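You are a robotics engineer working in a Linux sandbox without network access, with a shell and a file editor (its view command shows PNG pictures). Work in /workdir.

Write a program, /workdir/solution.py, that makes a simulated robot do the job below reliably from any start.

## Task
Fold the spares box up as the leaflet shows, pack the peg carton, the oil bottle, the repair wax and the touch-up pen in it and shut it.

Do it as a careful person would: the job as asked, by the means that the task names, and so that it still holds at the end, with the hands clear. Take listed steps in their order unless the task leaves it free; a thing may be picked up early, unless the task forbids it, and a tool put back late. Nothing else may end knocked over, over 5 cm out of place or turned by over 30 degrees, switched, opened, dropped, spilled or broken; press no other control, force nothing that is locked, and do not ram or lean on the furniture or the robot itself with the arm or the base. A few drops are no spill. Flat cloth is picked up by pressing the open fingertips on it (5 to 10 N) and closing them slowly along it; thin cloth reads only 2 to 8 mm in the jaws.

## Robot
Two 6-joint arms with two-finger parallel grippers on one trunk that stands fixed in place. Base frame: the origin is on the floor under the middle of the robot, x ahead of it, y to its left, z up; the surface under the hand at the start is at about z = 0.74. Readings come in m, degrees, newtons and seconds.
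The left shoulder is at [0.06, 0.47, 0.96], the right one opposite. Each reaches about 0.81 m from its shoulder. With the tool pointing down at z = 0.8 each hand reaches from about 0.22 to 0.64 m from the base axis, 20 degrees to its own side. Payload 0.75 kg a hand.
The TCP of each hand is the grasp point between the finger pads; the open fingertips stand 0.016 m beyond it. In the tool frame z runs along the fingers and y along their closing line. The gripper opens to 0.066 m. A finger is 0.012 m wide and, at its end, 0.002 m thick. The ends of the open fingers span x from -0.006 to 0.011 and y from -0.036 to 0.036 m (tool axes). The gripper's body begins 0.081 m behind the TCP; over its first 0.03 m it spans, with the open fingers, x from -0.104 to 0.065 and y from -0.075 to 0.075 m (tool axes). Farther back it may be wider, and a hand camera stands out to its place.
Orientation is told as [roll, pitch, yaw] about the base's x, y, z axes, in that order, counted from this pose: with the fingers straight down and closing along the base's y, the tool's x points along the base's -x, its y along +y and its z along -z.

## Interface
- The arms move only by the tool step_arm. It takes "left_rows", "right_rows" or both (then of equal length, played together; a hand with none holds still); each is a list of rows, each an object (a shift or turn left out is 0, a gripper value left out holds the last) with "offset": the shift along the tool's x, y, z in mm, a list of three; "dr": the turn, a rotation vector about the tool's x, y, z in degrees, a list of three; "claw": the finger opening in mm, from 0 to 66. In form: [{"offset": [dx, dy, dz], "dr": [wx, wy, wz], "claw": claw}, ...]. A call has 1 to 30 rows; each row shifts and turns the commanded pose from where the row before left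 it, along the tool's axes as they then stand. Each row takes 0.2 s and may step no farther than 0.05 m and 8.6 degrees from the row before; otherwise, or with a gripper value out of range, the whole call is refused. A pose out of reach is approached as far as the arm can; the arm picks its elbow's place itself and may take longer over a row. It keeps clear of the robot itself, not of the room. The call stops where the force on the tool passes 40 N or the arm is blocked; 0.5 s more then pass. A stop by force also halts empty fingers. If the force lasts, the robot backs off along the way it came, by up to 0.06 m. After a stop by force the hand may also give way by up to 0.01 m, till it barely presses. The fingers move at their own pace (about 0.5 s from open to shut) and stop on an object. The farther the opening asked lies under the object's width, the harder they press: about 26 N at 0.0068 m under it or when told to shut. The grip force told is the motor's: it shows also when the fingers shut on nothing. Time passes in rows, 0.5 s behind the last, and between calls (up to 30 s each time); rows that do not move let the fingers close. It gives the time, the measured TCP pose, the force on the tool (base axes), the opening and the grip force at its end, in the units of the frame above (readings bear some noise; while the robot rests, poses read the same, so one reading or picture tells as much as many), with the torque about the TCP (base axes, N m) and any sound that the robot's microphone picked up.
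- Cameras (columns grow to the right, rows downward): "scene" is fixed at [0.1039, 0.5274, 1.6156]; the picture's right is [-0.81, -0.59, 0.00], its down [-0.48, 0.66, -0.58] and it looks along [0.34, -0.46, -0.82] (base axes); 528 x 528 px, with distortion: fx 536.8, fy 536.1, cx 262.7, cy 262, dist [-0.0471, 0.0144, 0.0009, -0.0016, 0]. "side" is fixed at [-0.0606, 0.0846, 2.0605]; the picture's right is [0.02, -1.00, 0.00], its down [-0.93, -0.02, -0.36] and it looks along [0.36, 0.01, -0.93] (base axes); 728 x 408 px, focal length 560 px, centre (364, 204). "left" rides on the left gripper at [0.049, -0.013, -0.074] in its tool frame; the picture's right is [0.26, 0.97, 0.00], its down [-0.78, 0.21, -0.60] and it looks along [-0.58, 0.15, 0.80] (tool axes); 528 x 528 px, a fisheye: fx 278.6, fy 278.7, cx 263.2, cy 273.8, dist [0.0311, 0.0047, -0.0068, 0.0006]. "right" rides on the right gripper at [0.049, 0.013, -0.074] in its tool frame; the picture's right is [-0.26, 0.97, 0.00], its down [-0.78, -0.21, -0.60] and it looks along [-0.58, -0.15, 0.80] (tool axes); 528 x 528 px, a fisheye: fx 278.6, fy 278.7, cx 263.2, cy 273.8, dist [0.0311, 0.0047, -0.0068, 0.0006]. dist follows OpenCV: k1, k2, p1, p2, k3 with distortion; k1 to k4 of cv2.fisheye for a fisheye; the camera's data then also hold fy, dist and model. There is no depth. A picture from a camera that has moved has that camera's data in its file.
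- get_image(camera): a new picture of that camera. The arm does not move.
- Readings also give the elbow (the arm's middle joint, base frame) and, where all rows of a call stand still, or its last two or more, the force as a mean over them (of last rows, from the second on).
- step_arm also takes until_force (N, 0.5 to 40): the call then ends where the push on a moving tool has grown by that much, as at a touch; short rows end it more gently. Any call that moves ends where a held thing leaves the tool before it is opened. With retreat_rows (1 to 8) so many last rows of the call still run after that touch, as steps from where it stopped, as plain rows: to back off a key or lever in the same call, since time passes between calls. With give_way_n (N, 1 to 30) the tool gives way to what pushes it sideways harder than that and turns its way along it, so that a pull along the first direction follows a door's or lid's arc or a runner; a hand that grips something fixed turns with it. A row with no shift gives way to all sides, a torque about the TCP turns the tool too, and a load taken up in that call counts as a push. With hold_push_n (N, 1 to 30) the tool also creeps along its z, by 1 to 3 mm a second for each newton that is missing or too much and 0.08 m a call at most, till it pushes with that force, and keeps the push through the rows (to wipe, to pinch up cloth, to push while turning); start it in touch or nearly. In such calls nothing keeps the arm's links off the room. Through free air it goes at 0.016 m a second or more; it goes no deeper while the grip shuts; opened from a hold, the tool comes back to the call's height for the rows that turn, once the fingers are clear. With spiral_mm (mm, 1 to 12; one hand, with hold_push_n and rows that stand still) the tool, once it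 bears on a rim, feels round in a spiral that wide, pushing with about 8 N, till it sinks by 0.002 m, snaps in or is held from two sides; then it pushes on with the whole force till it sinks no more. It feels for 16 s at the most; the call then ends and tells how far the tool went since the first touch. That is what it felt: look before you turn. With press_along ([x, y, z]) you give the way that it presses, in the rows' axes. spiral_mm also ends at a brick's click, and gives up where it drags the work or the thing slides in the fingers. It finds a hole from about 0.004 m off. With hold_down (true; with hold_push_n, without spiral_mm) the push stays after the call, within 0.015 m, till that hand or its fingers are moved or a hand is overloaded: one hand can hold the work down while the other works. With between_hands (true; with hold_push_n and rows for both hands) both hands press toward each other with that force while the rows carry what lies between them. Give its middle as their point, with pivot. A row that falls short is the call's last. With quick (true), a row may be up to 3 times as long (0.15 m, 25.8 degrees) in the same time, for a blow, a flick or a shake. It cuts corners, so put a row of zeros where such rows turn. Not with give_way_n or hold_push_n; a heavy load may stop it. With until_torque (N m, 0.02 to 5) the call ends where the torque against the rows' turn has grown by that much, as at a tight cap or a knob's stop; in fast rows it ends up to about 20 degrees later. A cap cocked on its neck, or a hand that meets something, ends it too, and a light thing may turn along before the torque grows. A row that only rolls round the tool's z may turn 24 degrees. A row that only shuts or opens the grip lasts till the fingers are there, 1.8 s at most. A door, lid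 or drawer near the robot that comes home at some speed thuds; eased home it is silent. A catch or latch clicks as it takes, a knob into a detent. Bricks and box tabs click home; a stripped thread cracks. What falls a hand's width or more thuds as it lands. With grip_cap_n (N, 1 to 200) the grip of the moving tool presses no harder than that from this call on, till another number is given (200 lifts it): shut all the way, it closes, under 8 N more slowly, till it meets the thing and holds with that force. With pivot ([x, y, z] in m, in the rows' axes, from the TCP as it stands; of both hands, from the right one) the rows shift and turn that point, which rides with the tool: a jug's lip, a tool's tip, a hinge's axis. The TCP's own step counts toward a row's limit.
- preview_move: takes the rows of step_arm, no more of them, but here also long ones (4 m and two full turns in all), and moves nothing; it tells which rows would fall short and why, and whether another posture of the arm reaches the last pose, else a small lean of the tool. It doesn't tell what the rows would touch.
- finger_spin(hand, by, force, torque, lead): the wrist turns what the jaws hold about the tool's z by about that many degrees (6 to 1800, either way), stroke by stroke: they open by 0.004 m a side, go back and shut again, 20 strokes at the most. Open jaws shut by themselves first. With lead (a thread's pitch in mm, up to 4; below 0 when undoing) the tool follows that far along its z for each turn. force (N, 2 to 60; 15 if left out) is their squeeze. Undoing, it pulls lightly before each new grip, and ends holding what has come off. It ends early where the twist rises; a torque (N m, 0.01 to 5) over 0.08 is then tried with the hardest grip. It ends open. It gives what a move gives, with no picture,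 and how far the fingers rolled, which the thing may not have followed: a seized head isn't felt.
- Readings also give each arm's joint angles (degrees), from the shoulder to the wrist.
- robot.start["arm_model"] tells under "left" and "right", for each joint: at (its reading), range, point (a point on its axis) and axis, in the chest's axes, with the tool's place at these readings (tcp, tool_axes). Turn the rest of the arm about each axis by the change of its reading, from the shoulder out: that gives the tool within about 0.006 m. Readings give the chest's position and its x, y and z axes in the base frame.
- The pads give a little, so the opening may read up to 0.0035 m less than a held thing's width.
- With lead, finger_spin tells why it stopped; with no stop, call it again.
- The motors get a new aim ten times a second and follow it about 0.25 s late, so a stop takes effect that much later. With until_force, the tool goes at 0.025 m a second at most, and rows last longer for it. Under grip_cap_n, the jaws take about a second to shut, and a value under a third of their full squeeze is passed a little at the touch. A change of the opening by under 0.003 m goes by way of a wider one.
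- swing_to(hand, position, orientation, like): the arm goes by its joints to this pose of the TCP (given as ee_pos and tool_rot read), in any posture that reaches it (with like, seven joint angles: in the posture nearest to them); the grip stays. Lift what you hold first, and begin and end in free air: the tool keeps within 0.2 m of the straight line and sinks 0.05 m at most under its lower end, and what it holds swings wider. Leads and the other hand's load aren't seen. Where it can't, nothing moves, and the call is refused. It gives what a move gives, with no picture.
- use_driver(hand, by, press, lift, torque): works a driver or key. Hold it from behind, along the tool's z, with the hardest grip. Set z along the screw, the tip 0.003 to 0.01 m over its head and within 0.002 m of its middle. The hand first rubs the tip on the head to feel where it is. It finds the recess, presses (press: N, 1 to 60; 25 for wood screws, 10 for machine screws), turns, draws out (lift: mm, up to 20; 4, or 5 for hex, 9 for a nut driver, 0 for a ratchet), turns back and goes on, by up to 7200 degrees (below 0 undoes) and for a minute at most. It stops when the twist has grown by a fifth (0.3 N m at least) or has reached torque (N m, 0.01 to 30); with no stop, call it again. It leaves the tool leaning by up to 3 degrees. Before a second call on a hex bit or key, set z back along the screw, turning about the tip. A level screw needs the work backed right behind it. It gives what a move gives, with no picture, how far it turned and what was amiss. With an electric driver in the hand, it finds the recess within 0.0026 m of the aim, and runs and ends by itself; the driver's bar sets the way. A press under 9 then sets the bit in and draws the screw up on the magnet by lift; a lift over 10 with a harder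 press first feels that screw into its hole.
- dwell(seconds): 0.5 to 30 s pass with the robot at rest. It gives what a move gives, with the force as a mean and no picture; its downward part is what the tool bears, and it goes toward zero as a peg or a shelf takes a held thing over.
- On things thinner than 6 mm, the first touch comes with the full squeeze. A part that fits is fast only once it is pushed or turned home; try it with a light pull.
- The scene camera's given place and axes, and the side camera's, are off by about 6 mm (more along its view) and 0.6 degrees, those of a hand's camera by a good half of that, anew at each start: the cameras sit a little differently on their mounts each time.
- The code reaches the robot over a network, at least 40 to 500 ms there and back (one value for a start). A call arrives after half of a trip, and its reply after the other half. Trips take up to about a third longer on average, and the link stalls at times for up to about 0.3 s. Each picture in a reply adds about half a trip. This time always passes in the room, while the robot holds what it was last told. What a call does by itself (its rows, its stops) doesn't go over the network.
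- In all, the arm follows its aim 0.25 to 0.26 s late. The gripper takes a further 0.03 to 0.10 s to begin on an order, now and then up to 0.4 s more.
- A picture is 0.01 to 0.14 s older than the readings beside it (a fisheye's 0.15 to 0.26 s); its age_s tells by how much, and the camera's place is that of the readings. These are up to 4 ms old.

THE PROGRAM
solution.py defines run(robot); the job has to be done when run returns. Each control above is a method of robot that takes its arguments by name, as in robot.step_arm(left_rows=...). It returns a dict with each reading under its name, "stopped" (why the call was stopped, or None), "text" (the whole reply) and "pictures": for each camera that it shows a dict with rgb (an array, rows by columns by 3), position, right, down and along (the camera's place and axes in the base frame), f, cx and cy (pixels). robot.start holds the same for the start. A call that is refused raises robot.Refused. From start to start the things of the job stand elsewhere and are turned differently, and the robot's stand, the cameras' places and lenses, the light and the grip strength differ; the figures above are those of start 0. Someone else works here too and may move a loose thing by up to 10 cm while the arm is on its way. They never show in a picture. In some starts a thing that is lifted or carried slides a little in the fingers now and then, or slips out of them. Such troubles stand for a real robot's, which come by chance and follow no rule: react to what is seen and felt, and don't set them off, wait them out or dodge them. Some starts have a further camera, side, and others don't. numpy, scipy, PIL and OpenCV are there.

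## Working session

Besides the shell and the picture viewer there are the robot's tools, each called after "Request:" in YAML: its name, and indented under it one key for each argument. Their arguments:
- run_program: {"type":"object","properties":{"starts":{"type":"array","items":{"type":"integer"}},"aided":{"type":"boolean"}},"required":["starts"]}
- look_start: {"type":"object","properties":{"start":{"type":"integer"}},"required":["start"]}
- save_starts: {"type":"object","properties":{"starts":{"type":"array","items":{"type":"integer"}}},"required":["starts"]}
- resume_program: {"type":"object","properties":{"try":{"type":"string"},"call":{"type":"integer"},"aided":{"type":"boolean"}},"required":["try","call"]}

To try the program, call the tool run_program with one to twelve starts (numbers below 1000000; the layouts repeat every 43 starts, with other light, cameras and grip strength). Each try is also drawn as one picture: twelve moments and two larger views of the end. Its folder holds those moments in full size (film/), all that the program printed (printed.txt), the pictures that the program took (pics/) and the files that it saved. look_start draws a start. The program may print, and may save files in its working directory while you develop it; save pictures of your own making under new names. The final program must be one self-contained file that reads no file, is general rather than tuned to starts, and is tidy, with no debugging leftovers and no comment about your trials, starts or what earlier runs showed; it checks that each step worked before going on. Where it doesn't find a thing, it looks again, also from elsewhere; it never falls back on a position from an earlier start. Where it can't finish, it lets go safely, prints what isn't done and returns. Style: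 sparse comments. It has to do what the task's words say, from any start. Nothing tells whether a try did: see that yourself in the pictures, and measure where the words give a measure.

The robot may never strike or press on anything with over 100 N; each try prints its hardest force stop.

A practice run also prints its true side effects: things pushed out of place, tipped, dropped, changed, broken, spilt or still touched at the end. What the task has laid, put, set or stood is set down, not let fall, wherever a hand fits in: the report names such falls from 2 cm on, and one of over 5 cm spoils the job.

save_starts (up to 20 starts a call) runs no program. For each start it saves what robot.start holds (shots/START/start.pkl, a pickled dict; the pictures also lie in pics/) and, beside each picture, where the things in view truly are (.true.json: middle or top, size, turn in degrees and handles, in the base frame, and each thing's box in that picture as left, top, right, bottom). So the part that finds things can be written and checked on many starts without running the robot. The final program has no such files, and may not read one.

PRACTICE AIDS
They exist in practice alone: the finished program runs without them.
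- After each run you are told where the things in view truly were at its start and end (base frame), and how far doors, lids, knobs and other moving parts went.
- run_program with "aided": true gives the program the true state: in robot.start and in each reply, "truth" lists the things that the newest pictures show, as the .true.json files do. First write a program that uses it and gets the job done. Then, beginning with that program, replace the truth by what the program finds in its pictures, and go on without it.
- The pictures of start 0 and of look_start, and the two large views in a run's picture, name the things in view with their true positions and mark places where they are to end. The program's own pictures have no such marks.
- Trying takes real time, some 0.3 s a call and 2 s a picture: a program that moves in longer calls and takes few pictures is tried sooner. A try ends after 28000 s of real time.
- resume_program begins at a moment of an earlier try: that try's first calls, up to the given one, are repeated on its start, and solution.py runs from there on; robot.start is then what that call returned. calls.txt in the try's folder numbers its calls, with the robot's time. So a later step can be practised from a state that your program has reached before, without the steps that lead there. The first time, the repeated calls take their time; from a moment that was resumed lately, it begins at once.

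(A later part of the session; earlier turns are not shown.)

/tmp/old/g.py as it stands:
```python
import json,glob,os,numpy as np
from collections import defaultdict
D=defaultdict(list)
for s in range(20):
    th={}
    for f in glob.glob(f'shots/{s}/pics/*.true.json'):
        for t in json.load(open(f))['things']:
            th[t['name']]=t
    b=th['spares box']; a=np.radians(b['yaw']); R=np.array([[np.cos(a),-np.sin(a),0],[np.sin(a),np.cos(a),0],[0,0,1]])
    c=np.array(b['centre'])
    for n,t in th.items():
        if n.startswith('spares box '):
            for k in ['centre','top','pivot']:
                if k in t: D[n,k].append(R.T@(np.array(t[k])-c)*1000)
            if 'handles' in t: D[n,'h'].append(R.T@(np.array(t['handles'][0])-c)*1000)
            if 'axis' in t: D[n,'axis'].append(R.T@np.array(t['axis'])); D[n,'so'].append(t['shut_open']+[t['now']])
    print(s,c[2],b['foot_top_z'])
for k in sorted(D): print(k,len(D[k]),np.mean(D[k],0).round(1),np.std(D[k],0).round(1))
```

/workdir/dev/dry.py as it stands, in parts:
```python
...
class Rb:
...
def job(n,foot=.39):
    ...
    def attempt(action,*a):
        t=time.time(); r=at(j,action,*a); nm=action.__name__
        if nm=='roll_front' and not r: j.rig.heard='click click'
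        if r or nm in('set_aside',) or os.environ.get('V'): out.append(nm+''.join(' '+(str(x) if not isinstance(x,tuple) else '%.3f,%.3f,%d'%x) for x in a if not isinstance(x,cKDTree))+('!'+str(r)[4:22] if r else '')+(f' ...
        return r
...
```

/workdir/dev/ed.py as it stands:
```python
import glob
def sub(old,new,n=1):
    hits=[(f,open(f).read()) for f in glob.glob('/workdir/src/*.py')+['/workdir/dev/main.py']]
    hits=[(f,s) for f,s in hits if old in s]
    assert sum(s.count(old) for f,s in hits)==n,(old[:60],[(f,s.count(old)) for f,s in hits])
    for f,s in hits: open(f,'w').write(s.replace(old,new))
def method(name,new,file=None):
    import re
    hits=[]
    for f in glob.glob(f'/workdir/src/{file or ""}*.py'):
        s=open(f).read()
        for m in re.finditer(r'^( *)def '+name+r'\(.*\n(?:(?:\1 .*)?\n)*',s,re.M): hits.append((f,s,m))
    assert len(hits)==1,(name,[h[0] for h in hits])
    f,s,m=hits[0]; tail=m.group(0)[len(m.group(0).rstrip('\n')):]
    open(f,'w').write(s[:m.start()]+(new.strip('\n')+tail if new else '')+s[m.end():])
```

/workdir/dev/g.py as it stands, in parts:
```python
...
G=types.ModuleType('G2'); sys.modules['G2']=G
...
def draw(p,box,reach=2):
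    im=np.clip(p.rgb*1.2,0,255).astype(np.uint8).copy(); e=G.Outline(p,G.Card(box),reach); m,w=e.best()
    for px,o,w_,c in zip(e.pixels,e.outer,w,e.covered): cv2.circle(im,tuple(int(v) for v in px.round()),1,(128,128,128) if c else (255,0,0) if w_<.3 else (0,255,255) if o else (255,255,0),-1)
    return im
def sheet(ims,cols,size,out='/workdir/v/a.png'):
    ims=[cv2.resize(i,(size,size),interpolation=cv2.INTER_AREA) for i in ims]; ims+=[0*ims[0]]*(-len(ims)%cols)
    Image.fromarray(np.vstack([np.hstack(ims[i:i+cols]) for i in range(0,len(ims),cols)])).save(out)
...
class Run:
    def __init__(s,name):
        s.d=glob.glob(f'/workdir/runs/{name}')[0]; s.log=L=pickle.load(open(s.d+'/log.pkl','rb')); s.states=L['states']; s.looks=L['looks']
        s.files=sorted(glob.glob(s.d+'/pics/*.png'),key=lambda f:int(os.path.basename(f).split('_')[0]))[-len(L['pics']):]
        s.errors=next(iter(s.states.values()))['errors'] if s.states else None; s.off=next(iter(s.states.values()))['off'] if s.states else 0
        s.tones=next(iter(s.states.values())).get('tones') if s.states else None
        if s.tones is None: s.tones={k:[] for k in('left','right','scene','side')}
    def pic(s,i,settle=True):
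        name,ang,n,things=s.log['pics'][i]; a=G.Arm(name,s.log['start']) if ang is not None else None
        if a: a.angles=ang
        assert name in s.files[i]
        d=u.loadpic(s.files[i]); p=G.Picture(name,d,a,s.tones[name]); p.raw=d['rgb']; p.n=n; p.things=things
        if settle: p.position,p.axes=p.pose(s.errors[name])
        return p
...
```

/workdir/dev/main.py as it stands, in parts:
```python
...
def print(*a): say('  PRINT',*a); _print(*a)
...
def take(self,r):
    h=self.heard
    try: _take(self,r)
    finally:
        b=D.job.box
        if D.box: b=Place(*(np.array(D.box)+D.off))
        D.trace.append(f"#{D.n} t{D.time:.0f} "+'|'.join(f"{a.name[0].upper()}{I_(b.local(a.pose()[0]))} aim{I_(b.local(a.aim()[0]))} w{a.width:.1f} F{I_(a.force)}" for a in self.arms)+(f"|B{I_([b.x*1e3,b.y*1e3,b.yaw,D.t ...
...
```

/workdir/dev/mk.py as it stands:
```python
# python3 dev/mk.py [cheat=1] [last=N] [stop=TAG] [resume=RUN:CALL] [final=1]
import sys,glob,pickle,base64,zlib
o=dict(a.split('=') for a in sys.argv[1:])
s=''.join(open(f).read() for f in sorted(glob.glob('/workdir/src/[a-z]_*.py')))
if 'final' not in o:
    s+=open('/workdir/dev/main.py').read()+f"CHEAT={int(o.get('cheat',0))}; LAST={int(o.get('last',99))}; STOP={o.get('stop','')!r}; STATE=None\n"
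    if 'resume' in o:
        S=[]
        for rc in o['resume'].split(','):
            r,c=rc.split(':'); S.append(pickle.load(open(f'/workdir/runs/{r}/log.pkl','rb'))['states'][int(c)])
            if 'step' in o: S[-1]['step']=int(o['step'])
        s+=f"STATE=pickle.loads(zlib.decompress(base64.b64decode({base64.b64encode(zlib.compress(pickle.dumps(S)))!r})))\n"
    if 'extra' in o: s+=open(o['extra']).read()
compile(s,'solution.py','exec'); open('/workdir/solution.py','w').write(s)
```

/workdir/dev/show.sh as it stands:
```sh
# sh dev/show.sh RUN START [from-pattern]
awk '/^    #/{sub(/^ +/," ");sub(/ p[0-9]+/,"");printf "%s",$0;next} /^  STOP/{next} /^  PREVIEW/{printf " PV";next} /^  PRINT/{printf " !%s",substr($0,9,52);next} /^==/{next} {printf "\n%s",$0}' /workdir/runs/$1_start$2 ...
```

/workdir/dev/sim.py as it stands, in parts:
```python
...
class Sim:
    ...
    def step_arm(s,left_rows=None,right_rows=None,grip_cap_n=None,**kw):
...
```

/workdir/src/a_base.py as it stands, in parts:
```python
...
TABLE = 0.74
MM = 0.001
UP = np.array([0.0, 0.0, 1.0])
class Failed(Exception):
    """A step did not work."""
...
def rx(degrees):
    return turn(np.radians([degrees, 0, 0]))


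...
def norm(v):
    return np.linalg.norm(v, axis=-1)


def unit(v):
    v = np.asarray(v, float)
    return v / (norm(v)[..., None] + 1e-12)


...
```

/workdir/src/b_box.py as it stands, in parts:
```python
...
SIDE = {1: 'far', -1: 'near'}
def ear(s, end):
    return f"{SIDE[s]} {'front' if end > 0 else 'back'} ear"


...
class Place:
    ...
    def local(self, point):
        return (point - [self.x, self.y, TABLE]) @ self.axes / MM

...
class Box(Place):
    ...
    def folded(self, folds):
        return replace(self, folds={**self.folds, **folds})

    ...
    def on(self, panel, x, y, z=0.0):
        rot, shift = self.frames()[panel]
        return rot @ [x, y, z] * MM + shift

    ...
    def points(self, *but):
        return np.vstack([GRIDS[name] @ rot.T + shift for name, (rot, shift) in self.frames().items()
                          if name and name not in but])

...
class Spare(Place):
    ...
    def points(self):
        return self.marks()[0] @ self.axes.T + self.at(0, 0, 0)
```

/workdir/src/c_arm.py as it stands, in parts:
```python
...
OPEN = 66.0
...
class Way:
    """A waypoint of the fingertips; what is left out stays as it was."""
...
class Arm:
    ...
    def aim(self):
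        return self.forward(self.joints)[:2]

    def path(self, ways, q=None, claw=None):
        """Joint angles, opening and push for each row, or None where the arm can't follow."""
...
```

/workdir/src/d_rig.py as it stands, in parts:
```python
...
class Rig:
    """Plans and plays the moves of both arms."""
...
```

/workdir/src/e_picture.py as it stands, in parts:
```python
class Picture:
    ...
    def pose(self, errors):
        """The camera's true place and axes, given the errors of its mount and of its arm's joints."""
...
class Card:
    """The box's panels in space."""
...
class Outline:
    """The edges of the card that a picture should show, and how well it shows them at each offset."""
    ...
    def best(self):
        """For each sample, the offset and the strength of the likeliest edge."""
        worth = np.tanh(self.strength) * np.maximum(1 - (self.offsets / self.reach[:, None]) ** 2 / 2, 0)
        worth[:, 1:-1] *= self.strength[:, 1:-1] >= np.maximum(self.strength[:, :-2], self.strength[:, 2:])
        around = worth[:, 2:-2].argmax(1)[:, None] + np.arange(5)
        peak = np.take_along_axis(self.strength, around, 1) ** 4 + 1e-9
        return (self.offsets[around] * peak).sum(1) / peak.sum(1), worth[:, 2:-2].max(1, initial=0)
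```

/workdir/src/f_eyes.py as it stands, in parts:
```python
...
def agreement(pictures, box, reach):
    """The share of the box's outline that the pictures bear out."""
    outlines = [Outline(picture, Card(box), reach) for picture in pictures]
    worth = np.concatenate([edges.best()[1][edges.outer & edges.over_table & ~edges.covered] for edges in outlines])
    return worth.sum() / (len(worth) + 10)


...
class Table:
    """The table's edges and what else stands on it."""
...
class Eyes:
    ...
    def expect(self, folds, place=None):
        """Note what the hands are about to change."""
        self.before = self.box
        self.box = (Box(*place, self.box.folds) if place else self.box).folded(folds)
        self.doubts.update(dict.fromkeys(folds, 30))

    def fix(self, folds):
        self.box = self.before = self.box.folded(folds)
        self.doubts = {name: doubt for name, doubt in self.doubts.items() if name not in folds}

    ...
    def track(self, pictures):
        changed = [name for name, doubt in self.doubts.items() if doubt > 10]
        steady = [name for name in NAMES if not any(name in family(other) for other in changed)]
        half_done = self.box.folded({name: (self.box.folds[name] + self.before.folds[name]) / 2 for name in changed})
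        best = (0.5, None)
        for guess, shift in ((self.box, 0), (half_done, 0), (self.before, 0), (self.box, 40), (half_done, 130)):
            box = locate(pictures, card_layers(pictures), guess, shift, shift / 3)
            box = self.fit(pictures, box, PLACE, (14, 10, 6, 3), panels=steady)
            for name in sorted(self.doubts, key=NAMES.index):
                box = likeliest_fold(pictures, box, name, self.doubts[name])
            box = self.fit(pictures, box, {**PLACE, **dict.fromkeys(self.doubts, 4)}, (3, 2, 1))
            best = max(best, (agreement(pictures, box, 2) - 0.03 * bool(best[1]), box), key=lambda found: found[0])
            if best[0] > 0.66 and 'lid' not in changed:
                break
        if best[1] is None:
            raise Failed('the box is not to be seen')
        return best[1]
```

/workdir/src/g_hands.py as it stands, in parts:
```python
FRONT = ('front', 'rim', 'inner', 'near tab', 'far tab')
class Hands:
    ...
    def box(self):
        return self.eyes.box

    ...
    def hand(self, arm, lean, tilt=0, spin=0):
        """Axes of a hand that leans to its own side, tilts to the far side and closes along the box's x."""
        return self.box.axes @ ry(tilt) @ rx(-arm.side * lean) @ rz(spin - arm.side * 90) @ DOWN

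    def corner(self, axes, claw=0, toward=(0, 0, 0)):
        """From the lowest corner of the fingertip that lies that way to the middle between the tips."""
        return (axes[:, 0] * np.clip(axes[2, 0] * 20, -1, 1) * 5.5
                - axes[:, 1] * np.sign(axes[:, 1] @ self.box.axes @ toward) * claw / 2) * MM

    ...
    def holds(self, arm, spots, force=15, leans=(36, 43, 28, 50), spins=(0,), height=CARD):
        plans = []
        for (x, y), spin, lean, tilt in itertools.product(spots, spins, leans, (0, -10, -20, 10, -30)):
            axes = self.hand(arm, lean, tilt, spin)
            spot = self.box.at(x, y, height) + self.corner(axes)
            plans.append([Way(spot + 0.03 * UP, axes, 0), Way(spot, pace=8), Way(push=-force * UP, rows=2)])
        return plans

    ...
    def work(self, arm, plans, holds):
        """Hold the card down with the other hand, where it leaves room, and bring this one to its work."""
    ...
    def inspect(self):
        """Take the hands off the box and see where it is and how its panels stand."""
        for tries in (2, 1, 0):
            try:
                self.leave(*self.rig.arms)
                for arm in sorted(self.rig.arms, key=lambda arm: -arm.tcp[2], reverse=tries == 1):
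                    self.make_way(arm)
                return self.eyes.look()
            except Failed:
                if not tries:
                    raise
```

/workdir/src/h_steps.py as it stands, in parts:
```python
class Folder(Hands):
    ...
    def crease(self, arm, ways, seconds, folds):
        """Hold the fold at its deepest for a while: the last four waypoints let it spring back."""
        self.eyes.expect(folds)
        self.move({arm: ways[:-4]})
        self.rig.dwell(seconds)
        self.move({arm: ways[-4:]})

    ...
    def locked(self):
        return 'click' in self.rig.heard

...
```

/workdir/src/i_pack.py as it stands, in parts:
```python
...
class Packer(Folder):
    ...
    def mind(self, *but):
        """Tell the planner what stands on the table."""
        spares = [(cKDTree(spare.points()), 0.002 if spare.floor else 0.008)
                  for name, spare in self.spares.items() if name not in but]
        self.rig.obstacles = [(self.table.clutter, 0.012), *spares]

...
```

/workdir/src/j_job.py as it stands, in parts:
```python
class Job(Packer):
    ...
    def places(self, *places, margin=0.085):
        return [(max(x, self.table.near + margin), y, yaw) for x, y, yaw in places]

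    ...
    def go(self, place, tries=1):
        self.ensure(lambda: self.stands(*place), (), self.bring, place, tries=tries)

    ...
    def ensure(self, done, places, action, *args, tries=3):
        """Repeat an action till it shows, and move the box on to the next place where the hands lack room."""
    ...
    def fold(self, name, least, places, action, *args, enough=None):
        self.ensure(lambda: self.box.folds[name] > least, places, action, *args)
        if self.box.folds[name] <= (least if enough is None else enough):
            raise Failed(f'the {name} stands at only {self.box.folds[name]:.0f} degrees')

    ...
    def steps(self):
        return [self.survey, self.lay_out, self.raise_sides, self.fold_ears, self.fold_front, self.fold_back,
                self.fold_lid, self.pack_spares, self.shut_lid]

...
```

```bash
cd /workdir/dev
cat > /tmp/e1.py <<'EOF'
from ed import sub, method
method('roll_front','''
    def at_front(self, plan):
        """Hold the tray's floor and bring the left hand to the front wall, in any posture that serves."""
        def plans():
            return itertools.starmap(plan, itertools.product((-20, -28, -12, -34), (-90, 90)))
        return self.work(self.left, plans, self.holds(self.right, [(0, -25), (15, -30)], spins=(-90, 90, 0)))

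    def stroke(self, posture, y, z, claw, lean, *push):
        """The left hand with its inner fingertip at that y and z of the box, pushing along these two."""
        axes = self.hand(self.left, lean, *posture)
        return Way(self.box.at(-8, y, z) + self.corner(axes, claw, (0, -1, 0)), axes, claw,
                   self.box.axes @ [0, *push], rows=3, pace=10)

    def raise_front(self):
        def plan(*posture):
            _, y, z = self.box.local(self.box.on('inner', 0, 176, -1.5))
            return [self.stroke(posture, *stage) for stage in (
                (y + 14, z + 25, 0, 30, 0, 0), (y + 12, max(z - 16, 4), 0, 30, 0, 0), (y - 6, max(z - 12, 6), 0, 30, -2, 0),
                (158, 32, 0, 30, -2, 1), (135, 60, 0, 28, -3, 1.5), (102, 78, 0, 24, -3, 1), (102, 78, 0, 24, -3, 1),
                (145, 60, 0, 28, 0, 0), (180, 55, 0, 30, 0, 0), (185, 85, 0, 30, 0, 0))]
        ways = self.at_front(plan)
        self.eyes.expect({'front': 40})
        self.move({self.left: ways})

    def crease_rim(self):
        """Take the inner wall and the rim loosely between the fingers, so that the lower of their creases gives."""
        def plan(*posture):
            def at(front, rim=0, claw=2, back=0.0):
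                slope = self.box.axes @ rx(front + rim - 90) @ self.box.axes.T
                return Way(self.box.folded({'front': front}).on('front', -8, 124) + slope @ UP * back,
                           slope @ self.hand(self.left, 0, *posture), claw, pace=15)
            rest = self.box.folds['front']
            bent = max(self.box.folds['rim'] + self.box.folds['inner'], 42 - rest)
            return [at(rest, bent, 44, 0.07), at(rest, bent, 44), replace(at(rest, bent), rows=5),
                    *[at(*stage) for stage in np.linspace((rest, bent), (10, 94), 14)],
                    at(25, 50), replace(at(25, 50, 30), rows=3), at(25, 50, 30, 0.03), at(25, 50, 30, 0.07)]
        self.crease(self.left, self.at_front(plan), 3, {'front': 25, 'rim': 48, 'inner': 5})

    def roll_front(self):
        """Stand the front wall up, roll its top over the ears and squeeze its two layers together."""
        L = self.left
        stages = [(165, 75, 0, 30, 0, 0), (160, 42, 0, 30, 0, 0), (135, 43, 0, 30, -2, 1), (106, 59, 0, 28, -3, 0),
                  (77, 65, 20, 22, -4, -2), (54, 59, 46, 12, -3, -5), (43, 49, 46, 6, -2, -9), (45, 38, 44, 3, 0, -11),
                  (50, 27, 30, 2, 0, -11), (54, 18, 25, 1, 0, -10), (56, 10, 23, 0, 0, -7), (73.5, 11, 0, 0, 0, 0)]
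        *ways, squeeze = self.at_front(lambda *posture: [self.stroke(posture, *stage) for stage in stages])
        self.eyes.expect(dict.fromkeys(FRONT[:3], 85))
        self.move({L: ways})
        for rise, rock in ((6, 3), (9, -4), (5, 6), (12, -6)):
            spot = np.r_[squeeze.at[:2], L.pose()[0][2] + rise * MM]
            # Under a lighter squeeze the fingers stroke the tabs down into their slots.
            self.move({L: [Way(spot, claw=0, rows=5),
                           *[Way(claw=6, push=self.box.axes @ [0, y, z], rows=3) for y, z in ((0, -11), (rock, -15), (0, -15))]]})
            if self.locked():
                self.eyes.fix(dict.fromkeys([*FRONT[:3], 'near side', 'far side', ear(1, 1), ear(-1, 1)], 90))
                break
            self.move({L: [replace(ways[-1], at=None, push=(0, 0, 0)), ways[-1]]})
        self.move({L: [Way(claw=OPEN, rows=3), Way(spot + 0.01 * self.box.axes[:, 1])]})
''')
sub("""        self.go(places[0])
        for s in (-1, 1):
            self.fold(f'{SIDE[s]} side', 83""","""        self.go(places[0])
        self.fold('front', 25, places, self.raise_front)
        if not self.ensure(lambda: self.box.folds['rim'] + self.box.folds['inner'] > 35, places, self.crease_rim):
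            raise Failed('the top of the front wall does not keep its fold')
        for s in (-1, 1):
            self.fold(f'{SIDE[s]} side', 83""")
EOF
python3 - < /tmp/e1.py
cat > /tmp/x1.py <<'EOF'

def move(self, plan, **options):
        paths = {arm: arm.path(ways) for arm, ways in plan.items()}
        if any(steps is None for steps in paths.values()):
            raise Failed('a pose is out of reach')
        count = max(map(len, paths.values())) + 2
        cuts=list(range(0,count,30))+[count]
        if len(plan.get(self.left,[]))==10: cuts=[0,18,24,count]
        for first,last in zip(cuts,cuts[1:]):
            rows = {f'{arm.name}_rows': arm.rows((steps + steps[-1:] * count)[first:last]) for arm, steps in paths.items()}
            self.take(self.robot.step_arm(**rows, **options))
Rig.move=move
def fold_front(self):
    self.attempt(self.raise_front)
    self.attempt(self.crease_rim)
    self.attempt(self.roll_front)
Job.fold_front = fold_front
Job.withdraw=lambda s:0
EOF
cat > /tmp/t1.py <<'EOF'
from g import *
import dry,itertools
for rn,c in (('050_start0',277),('050_start4',378),('050_start8',308),('050_start12',309)):
    j=Run(rn).job(c); L,R=j.left,j.right
    for a in (j.raise_front,j.crease_rim,j.roll_front): print(rn,a.__name__,j.attempt(a))
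EOF
export OMP_NUM_THREADS=1 OPENBLAS_NUM_THREADS=1; python3 - < /tmp/t1.py
cd ..; python3 dev/mk.py resume=050_start0:277 last=4 extra=/tmp/x1.py
```

```text
050_start0 raise_front None
050_start0 crease_rim None
050_start0 roll_front None
050_start4 raise_front None
050_start4 crease_rim None
050_start4 roll_front None
050_start8 raise_front None
crease_rim: the hands have no room side by side
050_start8 crease_rim the hands have no room side by side
050_start8 roll_front None
050_start12 raise_front None
050_start12 crease_rim None
050_start12 roll_front None
```

Request:
resume_program:
  try: "050_start0"
  call: 277
  aided: true

```text
start 0: the program ran to its end; ended at 712 s after 60 calls; force stops 0; side effects: none; picture: runs/054_start0/film.png
truly, at the start (base frame, m): spares box middle [0.433, 0.044, 0.741], turned 166.0 degrees; peg carton middle [0.334, 0.289, 0.753], turned -97.0 degrees; spares box inside top [0.433, 0.042, 0.743], turned 166.0 degrees; oil bottle middle [0.425, 0.281, 0.753], turned -155.0 degrees; repair wax middle [0.241, 0.292, 0.751], turned -103.0 degrees; touch-up pen middle [0.543, 0.294, 0.748], turned 3.0 degrees; screw-in leg middle [0.35, 0.462, 0.789], turned -90.0 degrees; screw-in leg middle [0.35, 0.375, 0.789], turned -90.0 degrees; spares box right back ear middle [0.297, -0.025, 0.741], turned to 0.0 degrees (shut 90.0, open 0.0); spares box right side middle [0.321, 0.072, 0.741], turned to 0.0 degrees (shut 90.0, open 0.0); screw-in leg middle [0.26, 0.462, 0.789], turned -90.0 degrees; screw-in leg middle [0.26, 0.375, 0.789], turned -90.0 degrees; spares box right lid wing middle [0.283, -0.124, 0.741], turned to 0.0 degrees (shut 90.0, open 0.0); spares box back wall middle [0.409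, -0.054, 0.741], turned to -0.0 degrees (shut 90.0, open 0.0); orange locking pin middle [0.44, 0.465, 0.759], turned -90.0 degrees; orange locking pin middle [0.44, 0.415, 0.759], turned -90.0 degrees
truly, at the end (base frame, m): spares box middle [0.389, -0.135, 0.742], turned 179.0 degrees; peg carton middle [0.334, 0.289, 0.753], turned -97.0 degrees; spares box inside top [0.389, -0.137, 0.743], turned 179.0 degrees; oil bottle middle [0.425, 0.281, 0.753], turned -155.0 degrees; repair wax middle [0.241, 0.292, 0.751], turned -103.0 degrees; touch-up pen middle [0.543, 0.294, 0.748], turned 3.0 degrees; spares box wall top middle [0.39, -0.062, 0.79], turned to 81.0 degrees (shut 90.0, open 0.0); spares box front wall middle [0.39, -0.059, 0.766], turned to 89.5 degrees (shut 90.0, open 0.0); spares box inner wall middle [0.39, -0.066, 0.767], turned to 98.1 degrees (shut 90.0, open 0.0); spares box right back ear middle [0.323, -0.212, 0.766], turned to 81.9 degrees (shut 90.0, open 0.0); spares box lid middle [0.386, -0.332, 0.742], turned to -0.0 degrees (shut 90.0, open 0.0); spares box right front ear middle [0.327, -0.061, 0.766], turned to 89.6 degrees (shut 90.0, open 0.0); spares box back wall middle [0.388, -0.236, 0.742], turned to -0.0 degrees (shut 90.0, open 0.0); spares box left back ear middle [0.453, -0.216, 0.766], turned to 76.7 degrees (shut 90.0, open 0.0); spares box left front ear middle [0.452, -0.063, 0.766], turned to 89.6 degrees (shut 90.0, open 0.0); spares box right lid wing middle [0.281, -0.333, 0.742], turned to 1.1 degrees (shut 90.0, open 0.0)
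truly, parts that move: spares box right back ear turns from 90 (shut) to 0 (open) degrees: 0 at the start, 0 to 82.1 on the way, 81.9 at the end; spares box right side turns from 90 (shut) to 0 (open) degrees: 0 at the start, 0 to 91.4 on the way, 88.8 at the end; spares box right lid wing turns from 90 (shut) to 0 (open) degrees: 0 at the start, 0 to 1.2 on the way, 1.1 at the end; spares box back wall turns from 90 (shut) to 0 (open) degrees: -0 at the start, -0 to 0.2 on the way, -0 at the end; spares box inner wall turns from 90 (shut) to 0 (open) degrees: 0.1 at the start, 0.1 to 102.3 on the way, 98.1 at the end; spares box wall top turns from 90 (shut) to 0 (open) degrees: 1.3 at the start, 1.3 to 98 on the way, 81 at the end; spares box front wall turns from 90 (shut) to 0 (open) degrees: 9.4 at the start, 6.3 to 90.9 on the way, 89.5 at the end; spares box right front ear turns from 90 (shut) to 0 (open) degrees: 87.5 at the start, 87.5 to 97.8 on the way, 89.6 at the end
The box is folded, packed and shut.
```

```bash
cd /workdir; sed 's/|R[^|]*|/|/' runs/054_start0/trace.txt | cut -c1-200 | grep -v "w6[56].*,0 $"; cat runs/054_start0/dev.txt
```

```text
raise_front
#279 t568 L-10,153,121 aim-11,151,125 w65.9 F-1,1,-2|B386,-133,1,0 nbe82 ns85 fbe77 nfe88 front9 ffe73 fs87
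#285 t582 L-2,193,41 aim-4,190,44 w0.0 F-2,1,0|B386,-133,1,0 
#286 t589 L-7,185,49 aim-9,184,56 w0.0 F3,-2,-1|B388,-135,0,0 front30 fs78
#287 t591 L-7,190,83 aim-9,189,86 w0.0 F1,0,1|B388,-135,0,0 
#288 t593 L-7,190,84 aim-9,189,86 w0.0 F0,0,0|B388,-135,0,0 
crease_rim
#303 t627 L-8,174,67 aim-8,170,73 w43.7 F-1,0,0|B389,-134,0,0 
#304 t634 L-6,125,11 aim-11,125,10 w3.9 F0,1,4|B389,-135,-1,0 inner7 rim86 front6
#305 t638 L-6,125,11 aim-11,125,10 w3.5 F-1,1,2|B389,-135,-1,0 
#306 t642 L-7,142,86 aim-11,139,89 w30.0 F-1,0,-1|B389,-135,-1,0 inner1 rim48 front16
#307 t644 L-7,141,86 aim-11,138,89 w30.0 F-1,1,1|B389,-134,-1,0 
roll_front
#322 t677 L-4,168,73 aim-5,166,77 w0.0 F0,1,0|B389,-134,-1,0 
#323 t682 L-4,75,50 aim-3,74,54 w45.2 F-3,8,6|B389,-134,-1,0 ns88 nfe98 inner8 rim80 front91 ffe104 fs88
#324 t684 L-10,69,19 aim-4,67,35 w30.8 F-2,-1,4|B389,-134,-1,0 ns91 nfe92 inner58 rim98 ffe91 fs90
#325 t686 L-11,64,10 aim-4,68,12 w25.7 F-4,3,12|B389,-134,-1,0 nfe90 inner61 front89
#326 t691 L-10,74,9 aim-4,75,16 w8.6 F-1,2,16|B389,-135,-1,0 ns89 inner102 rim78
#327 t693 L-6,71,5 aim-4,69,12 w21.8 F-4,8,6|B389,-135,-1,0 inner99 rim80
#328 t697 L-5,74,5 aim-2,75,14 w9.0 F4,-7,12|B388,-135,0,0 click, click
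== fold_front cpu0
raise_front
    #295 t603 p4 B388,-135,0 d-0.4,0.7,-0.1 a0.61 front31/30 fs80/78? fbe78/77
crease_rim
    #314 t655 p8 B389,-134,0 d-0.4,0.4,0.6 a0.61 front17/16 rim44/48 inner5/1 fbe75/77
roll_front
    #337 t710 p12 B390,-137,-1 d-0.8,-0.2,0.4 a0.61 front90/90 rim90/81 inner90/98 fs90/90? ffe90/90 ns90/89? nfe90/90
  PRINT The box is folded, packed and shut.
END t710 cpu17 nbe82 ns89 nw1 back-0 flap0 lid-0 fw1 fbe77 nfe90 inner98 rim81 front90 ffe90 fs90
```

```bash
cd /workdir/dev; cat > /tmp/e1.py <<'EOF'
from ed import sub, method
method('fold_front','''
    def fold_front(self):
        places = self.places((0.37, -0.125, -5), (0.37, -0.14, -8), (0.38, -0.15, -14), (0.36, -0.095, -3))
        self.fold('front', 6, self.places((0.385, -0.135, 0), (0.37, -0.15, 0)), self.ease_front, enough=4)
        self.go(places[0])
        self.fold('front', 22, places, self.raise_front)
        if not self.ensure(lambda: self.box.folds['rim'] + self.box.folds['inner'] > 35, places, self.crease_rim):
            raise Failed('the top of the front wall does not keep its fold')
        for _ in range(3):
            for s in SIDE:
                self.fold(f'{SIDE[s]} side', 78, (), self.shift, s, places[0], enough=70)
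            self.ensure(self.locked, places, self.roll_front, tries=1)
            if self.box.folds['front'] > 80:
                self.attempt(self.press_front)
            if self.locked():
                return
        raise Failed('the tabs did not click home')
''')
sub("(102, 78, 0, 24, -3, 1), (102, 78, 0, 24, -3, 1),","(96, 80, 0, 24, -3, 1), (94, 80, 0, 24, -3, 1),")
method('leave','''
    def leave(self, arm):
        """Ease off, let go and draw the hand up."""
        tip, axes = arm.pose()
        let_go = [Way(claw=min(arm.width + 24, OPEN), rows=3)] if arm.width > arm.claw + 1.2 else []
        if not let_go and tip[2] > TABLE + 0.065:
            return
        arm.trim = np.zeros(6)
        home = unit(arm.shoulder - tip)
        for start, way in itertools.product((tip, tip + 0.004 * home, arm.aim()[0]), (UP, UP - axes[:, 2], UP + home)):
            ways = [Way(start, rows=2), *let_go, Way(start + way / way[2] * 0.02, pace=10),
                    Way(start + way / way[2] * max(0.02, TABLE + 0.075 - start[2]))]
            if arm.path(ways):
                return self.move({arm: ways})
''')
sub("""                self.leave(*self.rig.arms)
""","""                for arm in sorted(self.rig.arms, key=lambda arm: -arm.tcp[2]):
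                    self.leave(arm)
""")
sub("best = (0.5, None)","best = (0.4, None)")
EOF
python3 - < /tmp/e1.py; cat looks.py; cat ../src/e_picture.py; export OMP_NUM_THREADS=1 OPENBLAS_NUM_THREADS=1; python3 looks.py 053_start0
```

```text
# re-run the tracker on logged looks: python3 looks.py RUNGLOB...
from g import *
for n in sys.argv[1:]:
  r=Run(n); E=G.Eyes(FakeRig(r.log['start'])); out=[]
  for L in r.looks:
    E.errors=L['errors']; P=[r.pic(i) for i in range(L['pic']-3,L['pic'])]; E.box=G.Box(*L['before']); E.doubts=L['doubts']; t=time.time()
    E.before=E.before.folded({k:v for k,v in E.box.folds.items() if k not in E.doubts})
    try: b=E.before=E.track(P)
    except G.Failed: out.append(f"{L['n']}:FAIL"); continue
    d=(np.array([b.x,b.y,b.yaw])-L['truth'][:3]-r.off)*(1e3,1e3,1)
    bad=[f"{k}{b.folds[k]:.0f}/{v:.0f}" for k,v in L['truth'][3].items() if k in L['doubts'] and abs(v-b.folds[k])>(3 if k in('lid','back') else 5)]
    out.append(f"{G.agreement(P,b,2)*100:.0f}"+(f"[#{L['n']} {d} {' '.join(bad)}]" if bad or np.any(abs(d)>(3,3,1.5)) else '')+(f'({time.time()-t:.0f}s)' if time.time()-t>2 else ''))
  print(n,*out)


class Picture:
    def __init__(self, name, data, arm, tones):
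        self.name, self.arm, self.angles = name, arm, arm and arm.angles
        self.told = np.array(data['position']), np.column_stack([data[key] for key in ('right', 'down', 'along')])
        self.position, self.axes = self.told
        self.focal, self.centre = np.array([data['f'], data.get('fy', data['f'])]), np.array([data['cx'], data['cy']])
        self.dist, self.fisheye = np.array(data.get('dist', np.zeros(5))), data.get('model') == 'fisheye'
        self.slip = np.zeros(6)

        # The table serves as the reference for colour cast and brightness.
        rgb = cv2.GaussianBlur(np.asarray(data['rgb'], np.float32), (0, 0), 0.7) + 4
        warm, yellow = self.hues(rgb)
        table = (yellow - warm > 0.28) & (warm < 0.05) & (np.abs(yellow - 0.3) < 0.16) & (rgb[..., 1] > 45)
        if table.sum() > 2000:
            tones.append(rgb[table].mean(0))
        if tones:
            rgb *= (np.array([89.6, 100, 75.6]) / np.median(tones[:10], 0)).astype(np.float32)
        warm, yellow = self.hues(rgb)
        self.rgb, self.light = rgb, rgb[..., 1].copy()
        self.green = (np.abs(warm + 0.1) < 0.13) & (np.abs(yellow - 0.32) < 0.18) & (yellow - warm > 0.23) & (self.light > 22)
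        self.card = (np.abs(warm - 0.32) < 0.22) & (np.abs(yellow - 0.39) < 0.23) & (self.light > 18)
        self.white = (np.abs(warm - 0.02) < 0.1) & (np.abs(yellow) < 0.15) & (self.light > 95)
        paper = (np.abs(warm - 0.02) < 0.13) & (np.abs(yellow - 0.02) < 0.17) & (self.light > 110)
        self.colours = {'paper': cv2.morphologyEx(np.uint8(paper), cv2.MORPH_CLOSE, np.ones((7, 7))) > 0,
                        'black': (self.light < 75) & (yellow < 0.3) & (warm < 0.28) & ~self.green,
                        'brown': warm > 0.2,
                        'blue': (warm < -0.15) & (yellow < -0.05) & (self.light > 15),
                        'amber': (warm > 0.38) & (yellow < 1.4 * warm) & (rgb[..., 0] < 150),
                        'gold': (yellow > 0.45 + warm) & (warm > 0.03),
                        'orange': (warm > 0.5) & (rgb[..., 0] > np.interp(warm, (0.55, 0.7), (140, 70)))}
        self.layers = np.dstack([rgb[..., 0] - rgb[..., 1], self.light, self.card, self.green | self.white])

    @staticmethod
    def hues(rgb):
        return np.log(rgb[..., 0] / rgb[..., 1]), np.log(rgb[..., 1] / rgb[..., 2])

    def pose(self, errors):
        """The camera's true place and axes, given the errors of its mount and of its arm's joints."""
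        position, axes = self.told
        position, axes = position + axes @ errors[:3], axes @ turn(errors[3:6])
        if not self.arm:
            return position, axes
        (told, told_axes, _), (tip, tip_axes, _) = (self.arm.forward(self.angles + e) for e in (0, errors[6:]))
        return tip + tip_axes @ told_axes.T @ (position - told), tip_axes @ told_axes.T @ axes

    def project(self, points):
        x, y, z = np.moveaxis((points - self.position) @ self.axes, -1, 0)
        k = self.dist
        if self.fisheye:
            off = np.hypot(x, y) + 1e-9
            angle = np.minimum(np.arctan2(off, z), 1.6)
            scale = angle * np.polyval([*k[::-1], 1], angle ** 2) / off
            u, v = x * scale, y * scale
        else:
            x, y = x / np.maximum(z, 0.01), y / np.maximum(z, 0.01)
            r2 = np.minimum(x * x + y * y, 1)
            scale = 1 + r2 * (k[0] + r2 * (k[1] + r2 * k[4])) + 2 * (k[2] * y + k[3] * x)
            u, v = x * scale + k[3] * r2, y * scale + k[2] * r2
        return np.stack([u, v], -1) * self.focal + self.centre

    @staticmethod
    def sample(layer, pixels):
        flat = np.zeros((-(-(pixels.size + 1) // 2000) * 1000, 2), np.float32)
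        flat[:pixels.size // 2] = pixels.reshape(-1, 2)
        values = cv2.remap(np.asarray(layer, np.float32), flat.reshape(-1, 1000, 2), None, cv2.INTER_LINEAR)
        return values.reshape(-1, *layer.shape[2:])[:pixels.size // 2].reshape(pixels.shape[:-1] + layer.shape[2:])

    def shows(self, layer, points):
        return self.sample(layer, self.project(points))


def edge_samples():
    """Points along the panels' edges: panel index, place in the flat blank, and the way out."""
    rows = []
    for index, (_, _, _, outline) in enumerate(PANELS.values()):
        outline = np.c_[outline, np.zeros(len(outline))]
        for a, b in zip(outline, np.roll(outline, -1, 0)):
            out, count = np.cross(unit(b - a), UP), int(norm(b - a) / 6)
            out *= np.sign(out @ (a - outline.mean(0)))
            rows += [(index, (a + (b - a) * (i + 0.5) / count) * MM, out) for i in range(count)]
    return map(np.array, zip(*rows))


def slab(outline):
    sides = np.insert(ConvexHull(np.array(outline) * MM).equations, 2, 0, 1)
    return np.vstack([sides, [[0, 0, s, -CARD / 2 * MM] for s in (1, -1) * 3]])[:9]


NAMES = list(PANELS)
EDGE_PANEL, EDGE_POINT, EDGE_OUT = edge_samples()
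SLABS = np.array([slab(panel[3]) for panel in PANELS.values()])


def family(name):
    return [name] + [kin for child in NAMES if PANELS[child][0] == name for kin in family(child)]


class Card:
    """The box's panels in space."""

    def __init__(self, box):
        frames = box.frames()
        self.rots, self.shifts = (np.array([frames[name][k] for name in NAMES]) for k in (0, 1))

    def place(self, panel, points):
        return np.einsum('nij,nj->ni', self.rots[panel], points) + self.shifts[panel]

    def behind(self, eye, points):
        """How far beyond each point the line of sight first meets the card."""
        normals = (SLABS[..., :3] @ self.rots.transpose(0, 2, 1))
        start = (np.einsum('pki,pi->pk', normals, eye - self.shifts) + SLABS[..., 3]).astype(np.float32)
        rates = normals.astype(np.float32) @ unit(points - eye).T.astype(np.float32) + np.float32(1e-9)
        depth = -start[..., None] / rates
        enter, leave = np.where(rates < 0, depth, 0).max(1), np.where(rates > 0, depth, 9).min(1)
        return np.where(enter < leave, enter, 9).min(0) - norm(points - eye)


class Outline:
    """The edges of the card that a picture should show, and how well it shows them at each offset."""

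    def __init__(self, picture, card, reach, panels=NAMES):
        chosen = np.isin(EDGE_PANEL, [NAMES.index(name) for name in panels])
        panel, local, eye = EDGE_PANEL[chosen], EDGE_POINT[chosen].copy(), picture.position
        out, face = np.einsum('nij,nj->ni', card.rots[panel], EDGE_OUT[chosen]), card.rots[panel, :, 2]
        sight = eye - card.place(panel, local)
        local[:, 2] = -np.sign((sight * out).sum(1) * (sight * face).sum(1)) * CARD / 2 * MM
        points, along = card.place(panel, local), np.cross(face, out)
        away = unit(np.cross(along, sight))
        away *= np.sign((away * out).sum(1))[:, None]
        pixels, beyond = picture.project(points), card.behind(eye, points + 0.0025 * away)
        seen = ((card.behind(eye, points + 0.0002 * away) > 0) & (beyond > 0.006)
                & np.all((pixels > 3) & (pixels < np.array(picture.light.shape[::-1]) - 4), 1))
        self.panel, self.local, self.pixels, self.outer = panel[seen], local[seen], pixels[seen], beyond[seen] > 1
        across = unit(picture.project((points + along * MM)[seen]) - self.pixels)[:, ::-1] * [1, -1]
        step = ((picture.project((points + away * MM)[seen]) - self.pixels) * across).sum(1)
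        self.across, self.scale = across * np.sign(step)[:, None], np.abs(step)

        self.reach = 1.5 + reach * self.scale
        width = int(2 * min(self.reach.max(initial=2), 45)) + 2
        self.offsets = np.arange(-width, width + 1) / 2
        line = self.pixels[:, None] + self.across[:, None] * (np.arange(-width - 4, width + 5) / 2)[:, None]
        red, light, brown, ground = np.moveaxis(picture.sample(picture.layers, line), -1, 0)
        level = (light[:, :-8] + light[:, 8:]) / 2 + 8
        against_ground = np.maximum(red[:, 2:-6] - red[:, 6:-2], 0) / level / 0.12 * ground[:, 8:]
        against_card = np.abs(light[:, 2:-6] - light[:, 6:-2]) / level / 0.14 * brown[:, 8:]
        self.strength = np.where(self.outer[:, None], against_ground, against_card) * brown[:, :-8]
        self.covered = (brown + ground)[:, width - 2:width + 11].mean(1) < 0.6
        self.over_table = ((points[:, 2] - TABLE) * norm(sight[:, :2]) < 0.12 * sight[:, 2])[seen]

    def best(self):
        """For each sample, the offset and the strength of the likeliest edge."""
        worth = np.tanh(self.strength) * np.maximum(1 - (self.offsets / self.reach[:, None]) ** 2 / 2, 0)
        worth[:, 1:-1] *= self.strength[:, 1:-1] >= np.maximum(self.strength[:, :-2], self.strength[:, 2:])
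        around = worth[:, 2:-2].argmax(1)[:, None] + np.arange(5)
        peak = np.take_along_axis(self.strength, around, 1) ** 4 + 1e-9
        return (self.offsets[around] * peak).sum(1) / peak.sum(1), worth[:, 2:-2].max(1, initial=0)Traceback (most recent call last):
  File "/workdir/dev/looks.py", line 6, in <module>
    E.errors=L['errors']; P=[r.pic(i) for i in range(L['pic']-3,L['pic'])]; E.box=G.Box(*L['before']); E.doubts=L['doubts']; t=time.time()
                             ~~~~~^^^
  File "/workdir/dev/g.py", line 55, in pic
    if settle: p.position,p.axes=p.pose(s.errors[name])
                                        ~~~~~~~~^^^^^^
TypeError: 'NoneType' object is not subscriptable
```

```bash
cd /workdir/dev; export OMP_NUM_THREADS=1 OPENBLAS_NUM_THREADS=1; sed -i "s/s.errors=next(iter(s.states.values()))\['errors'\] if s.states else None/s.errors=next(iter(s.states.values()))['errors'] if s.states else s.looks[0]['errors']/" g.py; python3 looks.py 053_start0 050_start0; cat > /tmp/t1.py <<'EOF'
from g import *
r=Run('050_start0'); ims=[]
for L in (r.looks[5],r.looks[11]):
    P=[r.pic(i) for i in range(L['pic']-3,L['pic'])]; b=G.Box(*L['after'])
    ims+=[draw(p,b) for p in P]; print([round(G.agreement([p],b,2),2) for p in P])
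sheet(ims,3,480)
EOF
python3 - < /tmp/t1.py
```

```text
053_start0 41[#298 [ 0.5 -2.2  0.6] near front ear83/88 inner84/2 rim104/32 front48/58 far front ear78/85](5s) 40[#305 [ 0.2 -2.4  0.7] near front ear83/88 inner84/2 rim104/32 front49/58 far front ear79/85](7s) 40[#312 [ 1.1 -1.8  0.5] inner84/2 rim104/32 front49/58](7s)
050_start0 67 65 64(3s) 63(3s) 57(3s) 50(3s) 54(4s) 56(4s) 59(4s) 58(3s) 59(3s) 63(4s) 64(4s) 50(2s) 46(2s) 46(2s) 45
[np.float64(0.44), np.float64(0.58), np.float64(0.47)]
[np.float64(0.57), np.float64(0.75), np.float64(0.51)]
```

View /workdir/v/a.png

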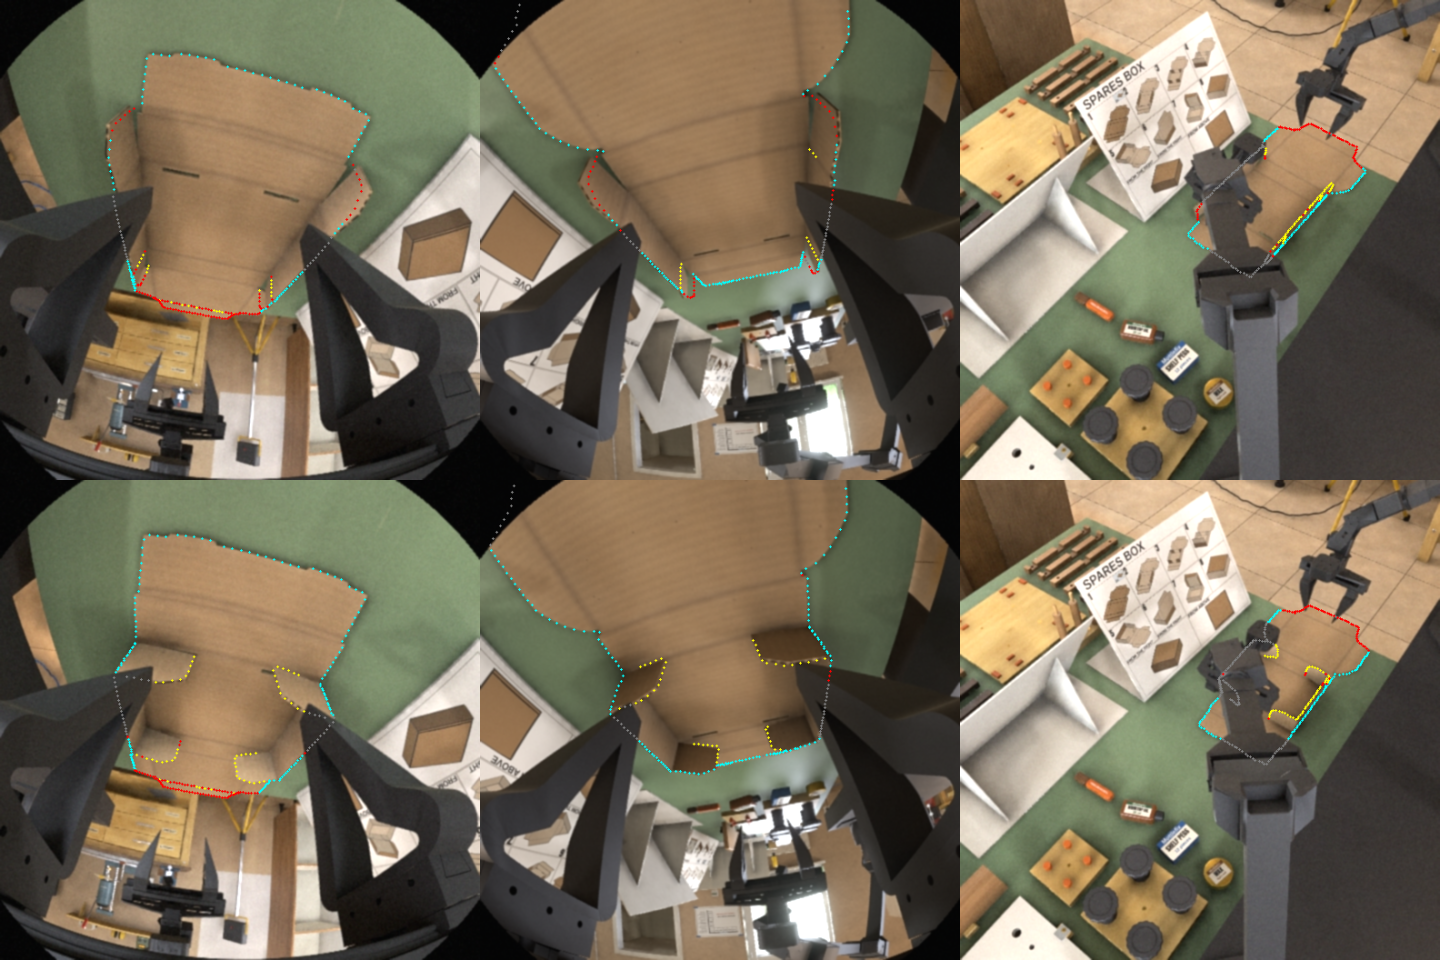

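```bash
cd /workdir/dev; export OMP_NUM_THREADS=1 OPENBLAS_NUM_THREADS=1; cat > /tmp/e1.py <<'EOF'
from ed import sub, method
sub('''def agreement(pictures, box, reach):
    """The share of the box's outline that the pictures bear out."""
    outlines = [Outline(picture, Card(box), reach) for picture in pictures]
    worth = np.concatenate([edges.best()[1][edges.outer & edges.over_table & ~edges.covered] for edges in outlines])
    return worth.sum() / (len(worth) + 10)


''','')
sub('''    def find_blank(self, pictures):''','''    def agreement(self, pictures, box, reach):
        """The share of the box's outline against the table that the pictures bear out."""
        outlines = [Outline(picture, Card(box), reach) for picture in pictures]
        worth = np.concatenate([edges.best()[1][edges.outer & edges.steep & ~edges.covered & (edges.y > self.brink)]
                                for edges in outlines])
        return worth.sum() / (len(worth) + 10)

    def find_blank(self, pictures):''')
sub("key=lambda box: agreement(pictures, box, 5))\n        if agreement(","key=lambda box: self.agreement(pictures, box, 5))\n        if self.agreement(")
sub("(agreement(pictures, box, 2) - 0.03","(self.agreement(pictures, box, 2) - 0.03")
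sub("a{agreement(self.pictures,b,2)","a{self.agreement(self.pictures,b,2)")
sub("""        self.over_table = ((points[:, 2] - TABLE) * norm(sight[:, :2]) < 0.12 * sight[:, 2])[seen]
""","""        onward = (-sight * (points[:, 2:] - TABLE) / sight[:, 2:])[seen]
        self.steep, self.y = norm(onward[:, :2]) < 0.12, points[seen, 1] + onward[:, 1]
""")
sub("""        self.doubts = {}
        self.pictures = []
""","""        self.doubts = {}
        self.pictures = []
        self.brink = -np.inf
""")
sub("""        self.table = Table(pictures, [self.box, *self.spares.values()])
""","""        self.table = Table(pictures, [self.box, *self.spares.values()])
        eyes.brink = self.table.right + 0.01
""")
sub("self.rig.heard=S['heard']; self.mind()","self.rig.heard=S['heard']; self.eyes.brink=self.table.right+.01; self.mind()")
sub("for guess, shift in ((self.box, 0), (half_done, 0), (self.before, 0), (self.box, 40), (half_done, 130)):","for shift, guess in itertools.product((0, 40, 130), (self.box, half_done, self.before)):")
sub("""            if best[0] > 0.66 and 'lid' not in changed:
                break""","""            if best[0] > (0.58 if guess is self.before else 1 if 'lid' in changed else 0.68):
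                break""")
EOF
python3 - < /tmp/e1.py; sed -i "s/G.agreement(P,b,2)/E.agreement(P,b,2)/; s/out=\[\]$/out=[]; E.brink=next(iter(r.states.values()))['table']['right']+.01 if r.states else -.38/" looks.py;  python3 looks.py 053_start0 050_start0 & python3 looks.py 050_start12 050_start9; wait
```

```text
053_start0 70[#298 [ 0.3 -2.3  0.7] near front ear81/88 rim-1/32 far front ear76/85](7s) 76(3s) 76(3s)
050_start0 75 81 81 79 73 67 68 72 76 75 76 81 82 67 61 61 60
050_start12 75 75 73 72 72 66 71 73 76 75 77 75 74 68 69 70 74 73[#370 [-0.6 -0.4  0.1] near back ear76/82] 73 68 66 68 69 69 75 76[#520 [-1.2 -0.9 -0. ] back25/41] 68 73 73 74 69[#626 [-0.3 -0.   0.1] near back ear99/91 lid90/94 far back ear98/91 flap53/86](4s)
050_start9 78 79 79 78 76 68 71 74 75 76 77 62 65 66(2s) 65(2s) 64(2s)
```

```bash
cd /workdir/dev; export OMP_NUM_THREADS=1 OPENBLAS_NUM_THREADS=1; sh show.sh 050 12 raise_back; (python3 dry.py 1 2 3 5 & python3 dry.py 6 7 9 10; wait) 2>&1 | cut -c1-400
```

```text
raise_back #405 t756 B371,-111,-2 d-0.5,-0.2,0.1 a0.68 rim90/84 inner90/95 back38/39
bend far wing #427 t821 B371,-111,-2 d-0.3,-0.4,0.2 a0.66 fw78/77
wring far wing #446 t868 B373,-119,-1 d-0.3,-1.1,0.1 a0.68 fw93/94 nbe100/100
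bring 390,-80,18 #457 t884 B389,-79,18 d-0.8,0.1,0.1 a0.69
bend near wing #479 t946 B386,-65,19 d-1.1,-0.4,0.2 a0.69 fw96/94 nbe96/100? nw79/77
wring near wing #500 t1001 B384,-66,19 d-1.1,-0.4,-0.2 a0.75 nw91/94
bend flap #520 t1054 B387,-71,19 d-1.2,-0.9,-0.0 a0.76 back25/41? flap73/77 nw93/93
pack repair wax #547 t1108 B387,-72,19 d-1.4,-1.3,0.1 a0.68 back25/25 nbe98/99
      rep7,-48/6,-50,14,4
pack peg carton #565 t1147 B387,-71,19 d-1.1,-0.1,0.0 a0.73 fbe96/98?
      peg9,20/7,21,16,1 rep7,-48/6,-49,14,4
pack oil bottle #583 t1184 B386,-72,19 d-0.6,-0.3,0.0 a0.73
      peg9,20/10,21,16,1 oil-47,-9/-47,-6,16,0 rep7,-48/6,-49,14,4
pack touch-up pen #601 t1222 B390,-69,18 d-1.0,-0.7,0.0 a0.74 fs90/89?
      peg9,20/-3,20,16,-2 oil-47,-9/-48,-5,16,0 rep7,-48/6,-50,14,4 tou49,-6/49,-8,11,3
shut #626 t1265 B394,-74,18 d-0.3,-0.0,0.1 a0.69 back89/88 lid90/94 flap53/86 fbe98/91 fw90/94? nbe99/91
      peg9,20/-3,21,16,-2 oil-47,-9/-48,-5,16,0 rep7,-48/6,-50,14,5 tou49,-6/49,-8,11,3 !The box is folded, packed and shut.
END t1278 cpu136 nfe90 front89 nbe91 back88 ns90 nw93 lid94 rim85 ffe90 inner94 fs90 fbe91 fw94 flap86

1 e0.188 OK 1067 set_aside touch-up pen
6 e0.236 OK 1066 
2 e0.188 OK 1123 set_aside peg carton[9s]; raise_front!hands have no room; raise_front!hands have no room; raise_front!hands have no room
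7 e0.188 OK 1043 
9 e0.288 OK 1057 fold_ear 1 1!hands have no room
3 e0.188 OK 1048 
5 e0.188 OK 1060 
10 e0.188 OK 1068 set_aside peg carton[15s]
```

```bash
cd /workdir; python3 dev/mk.py
```

```text
(no output)
```

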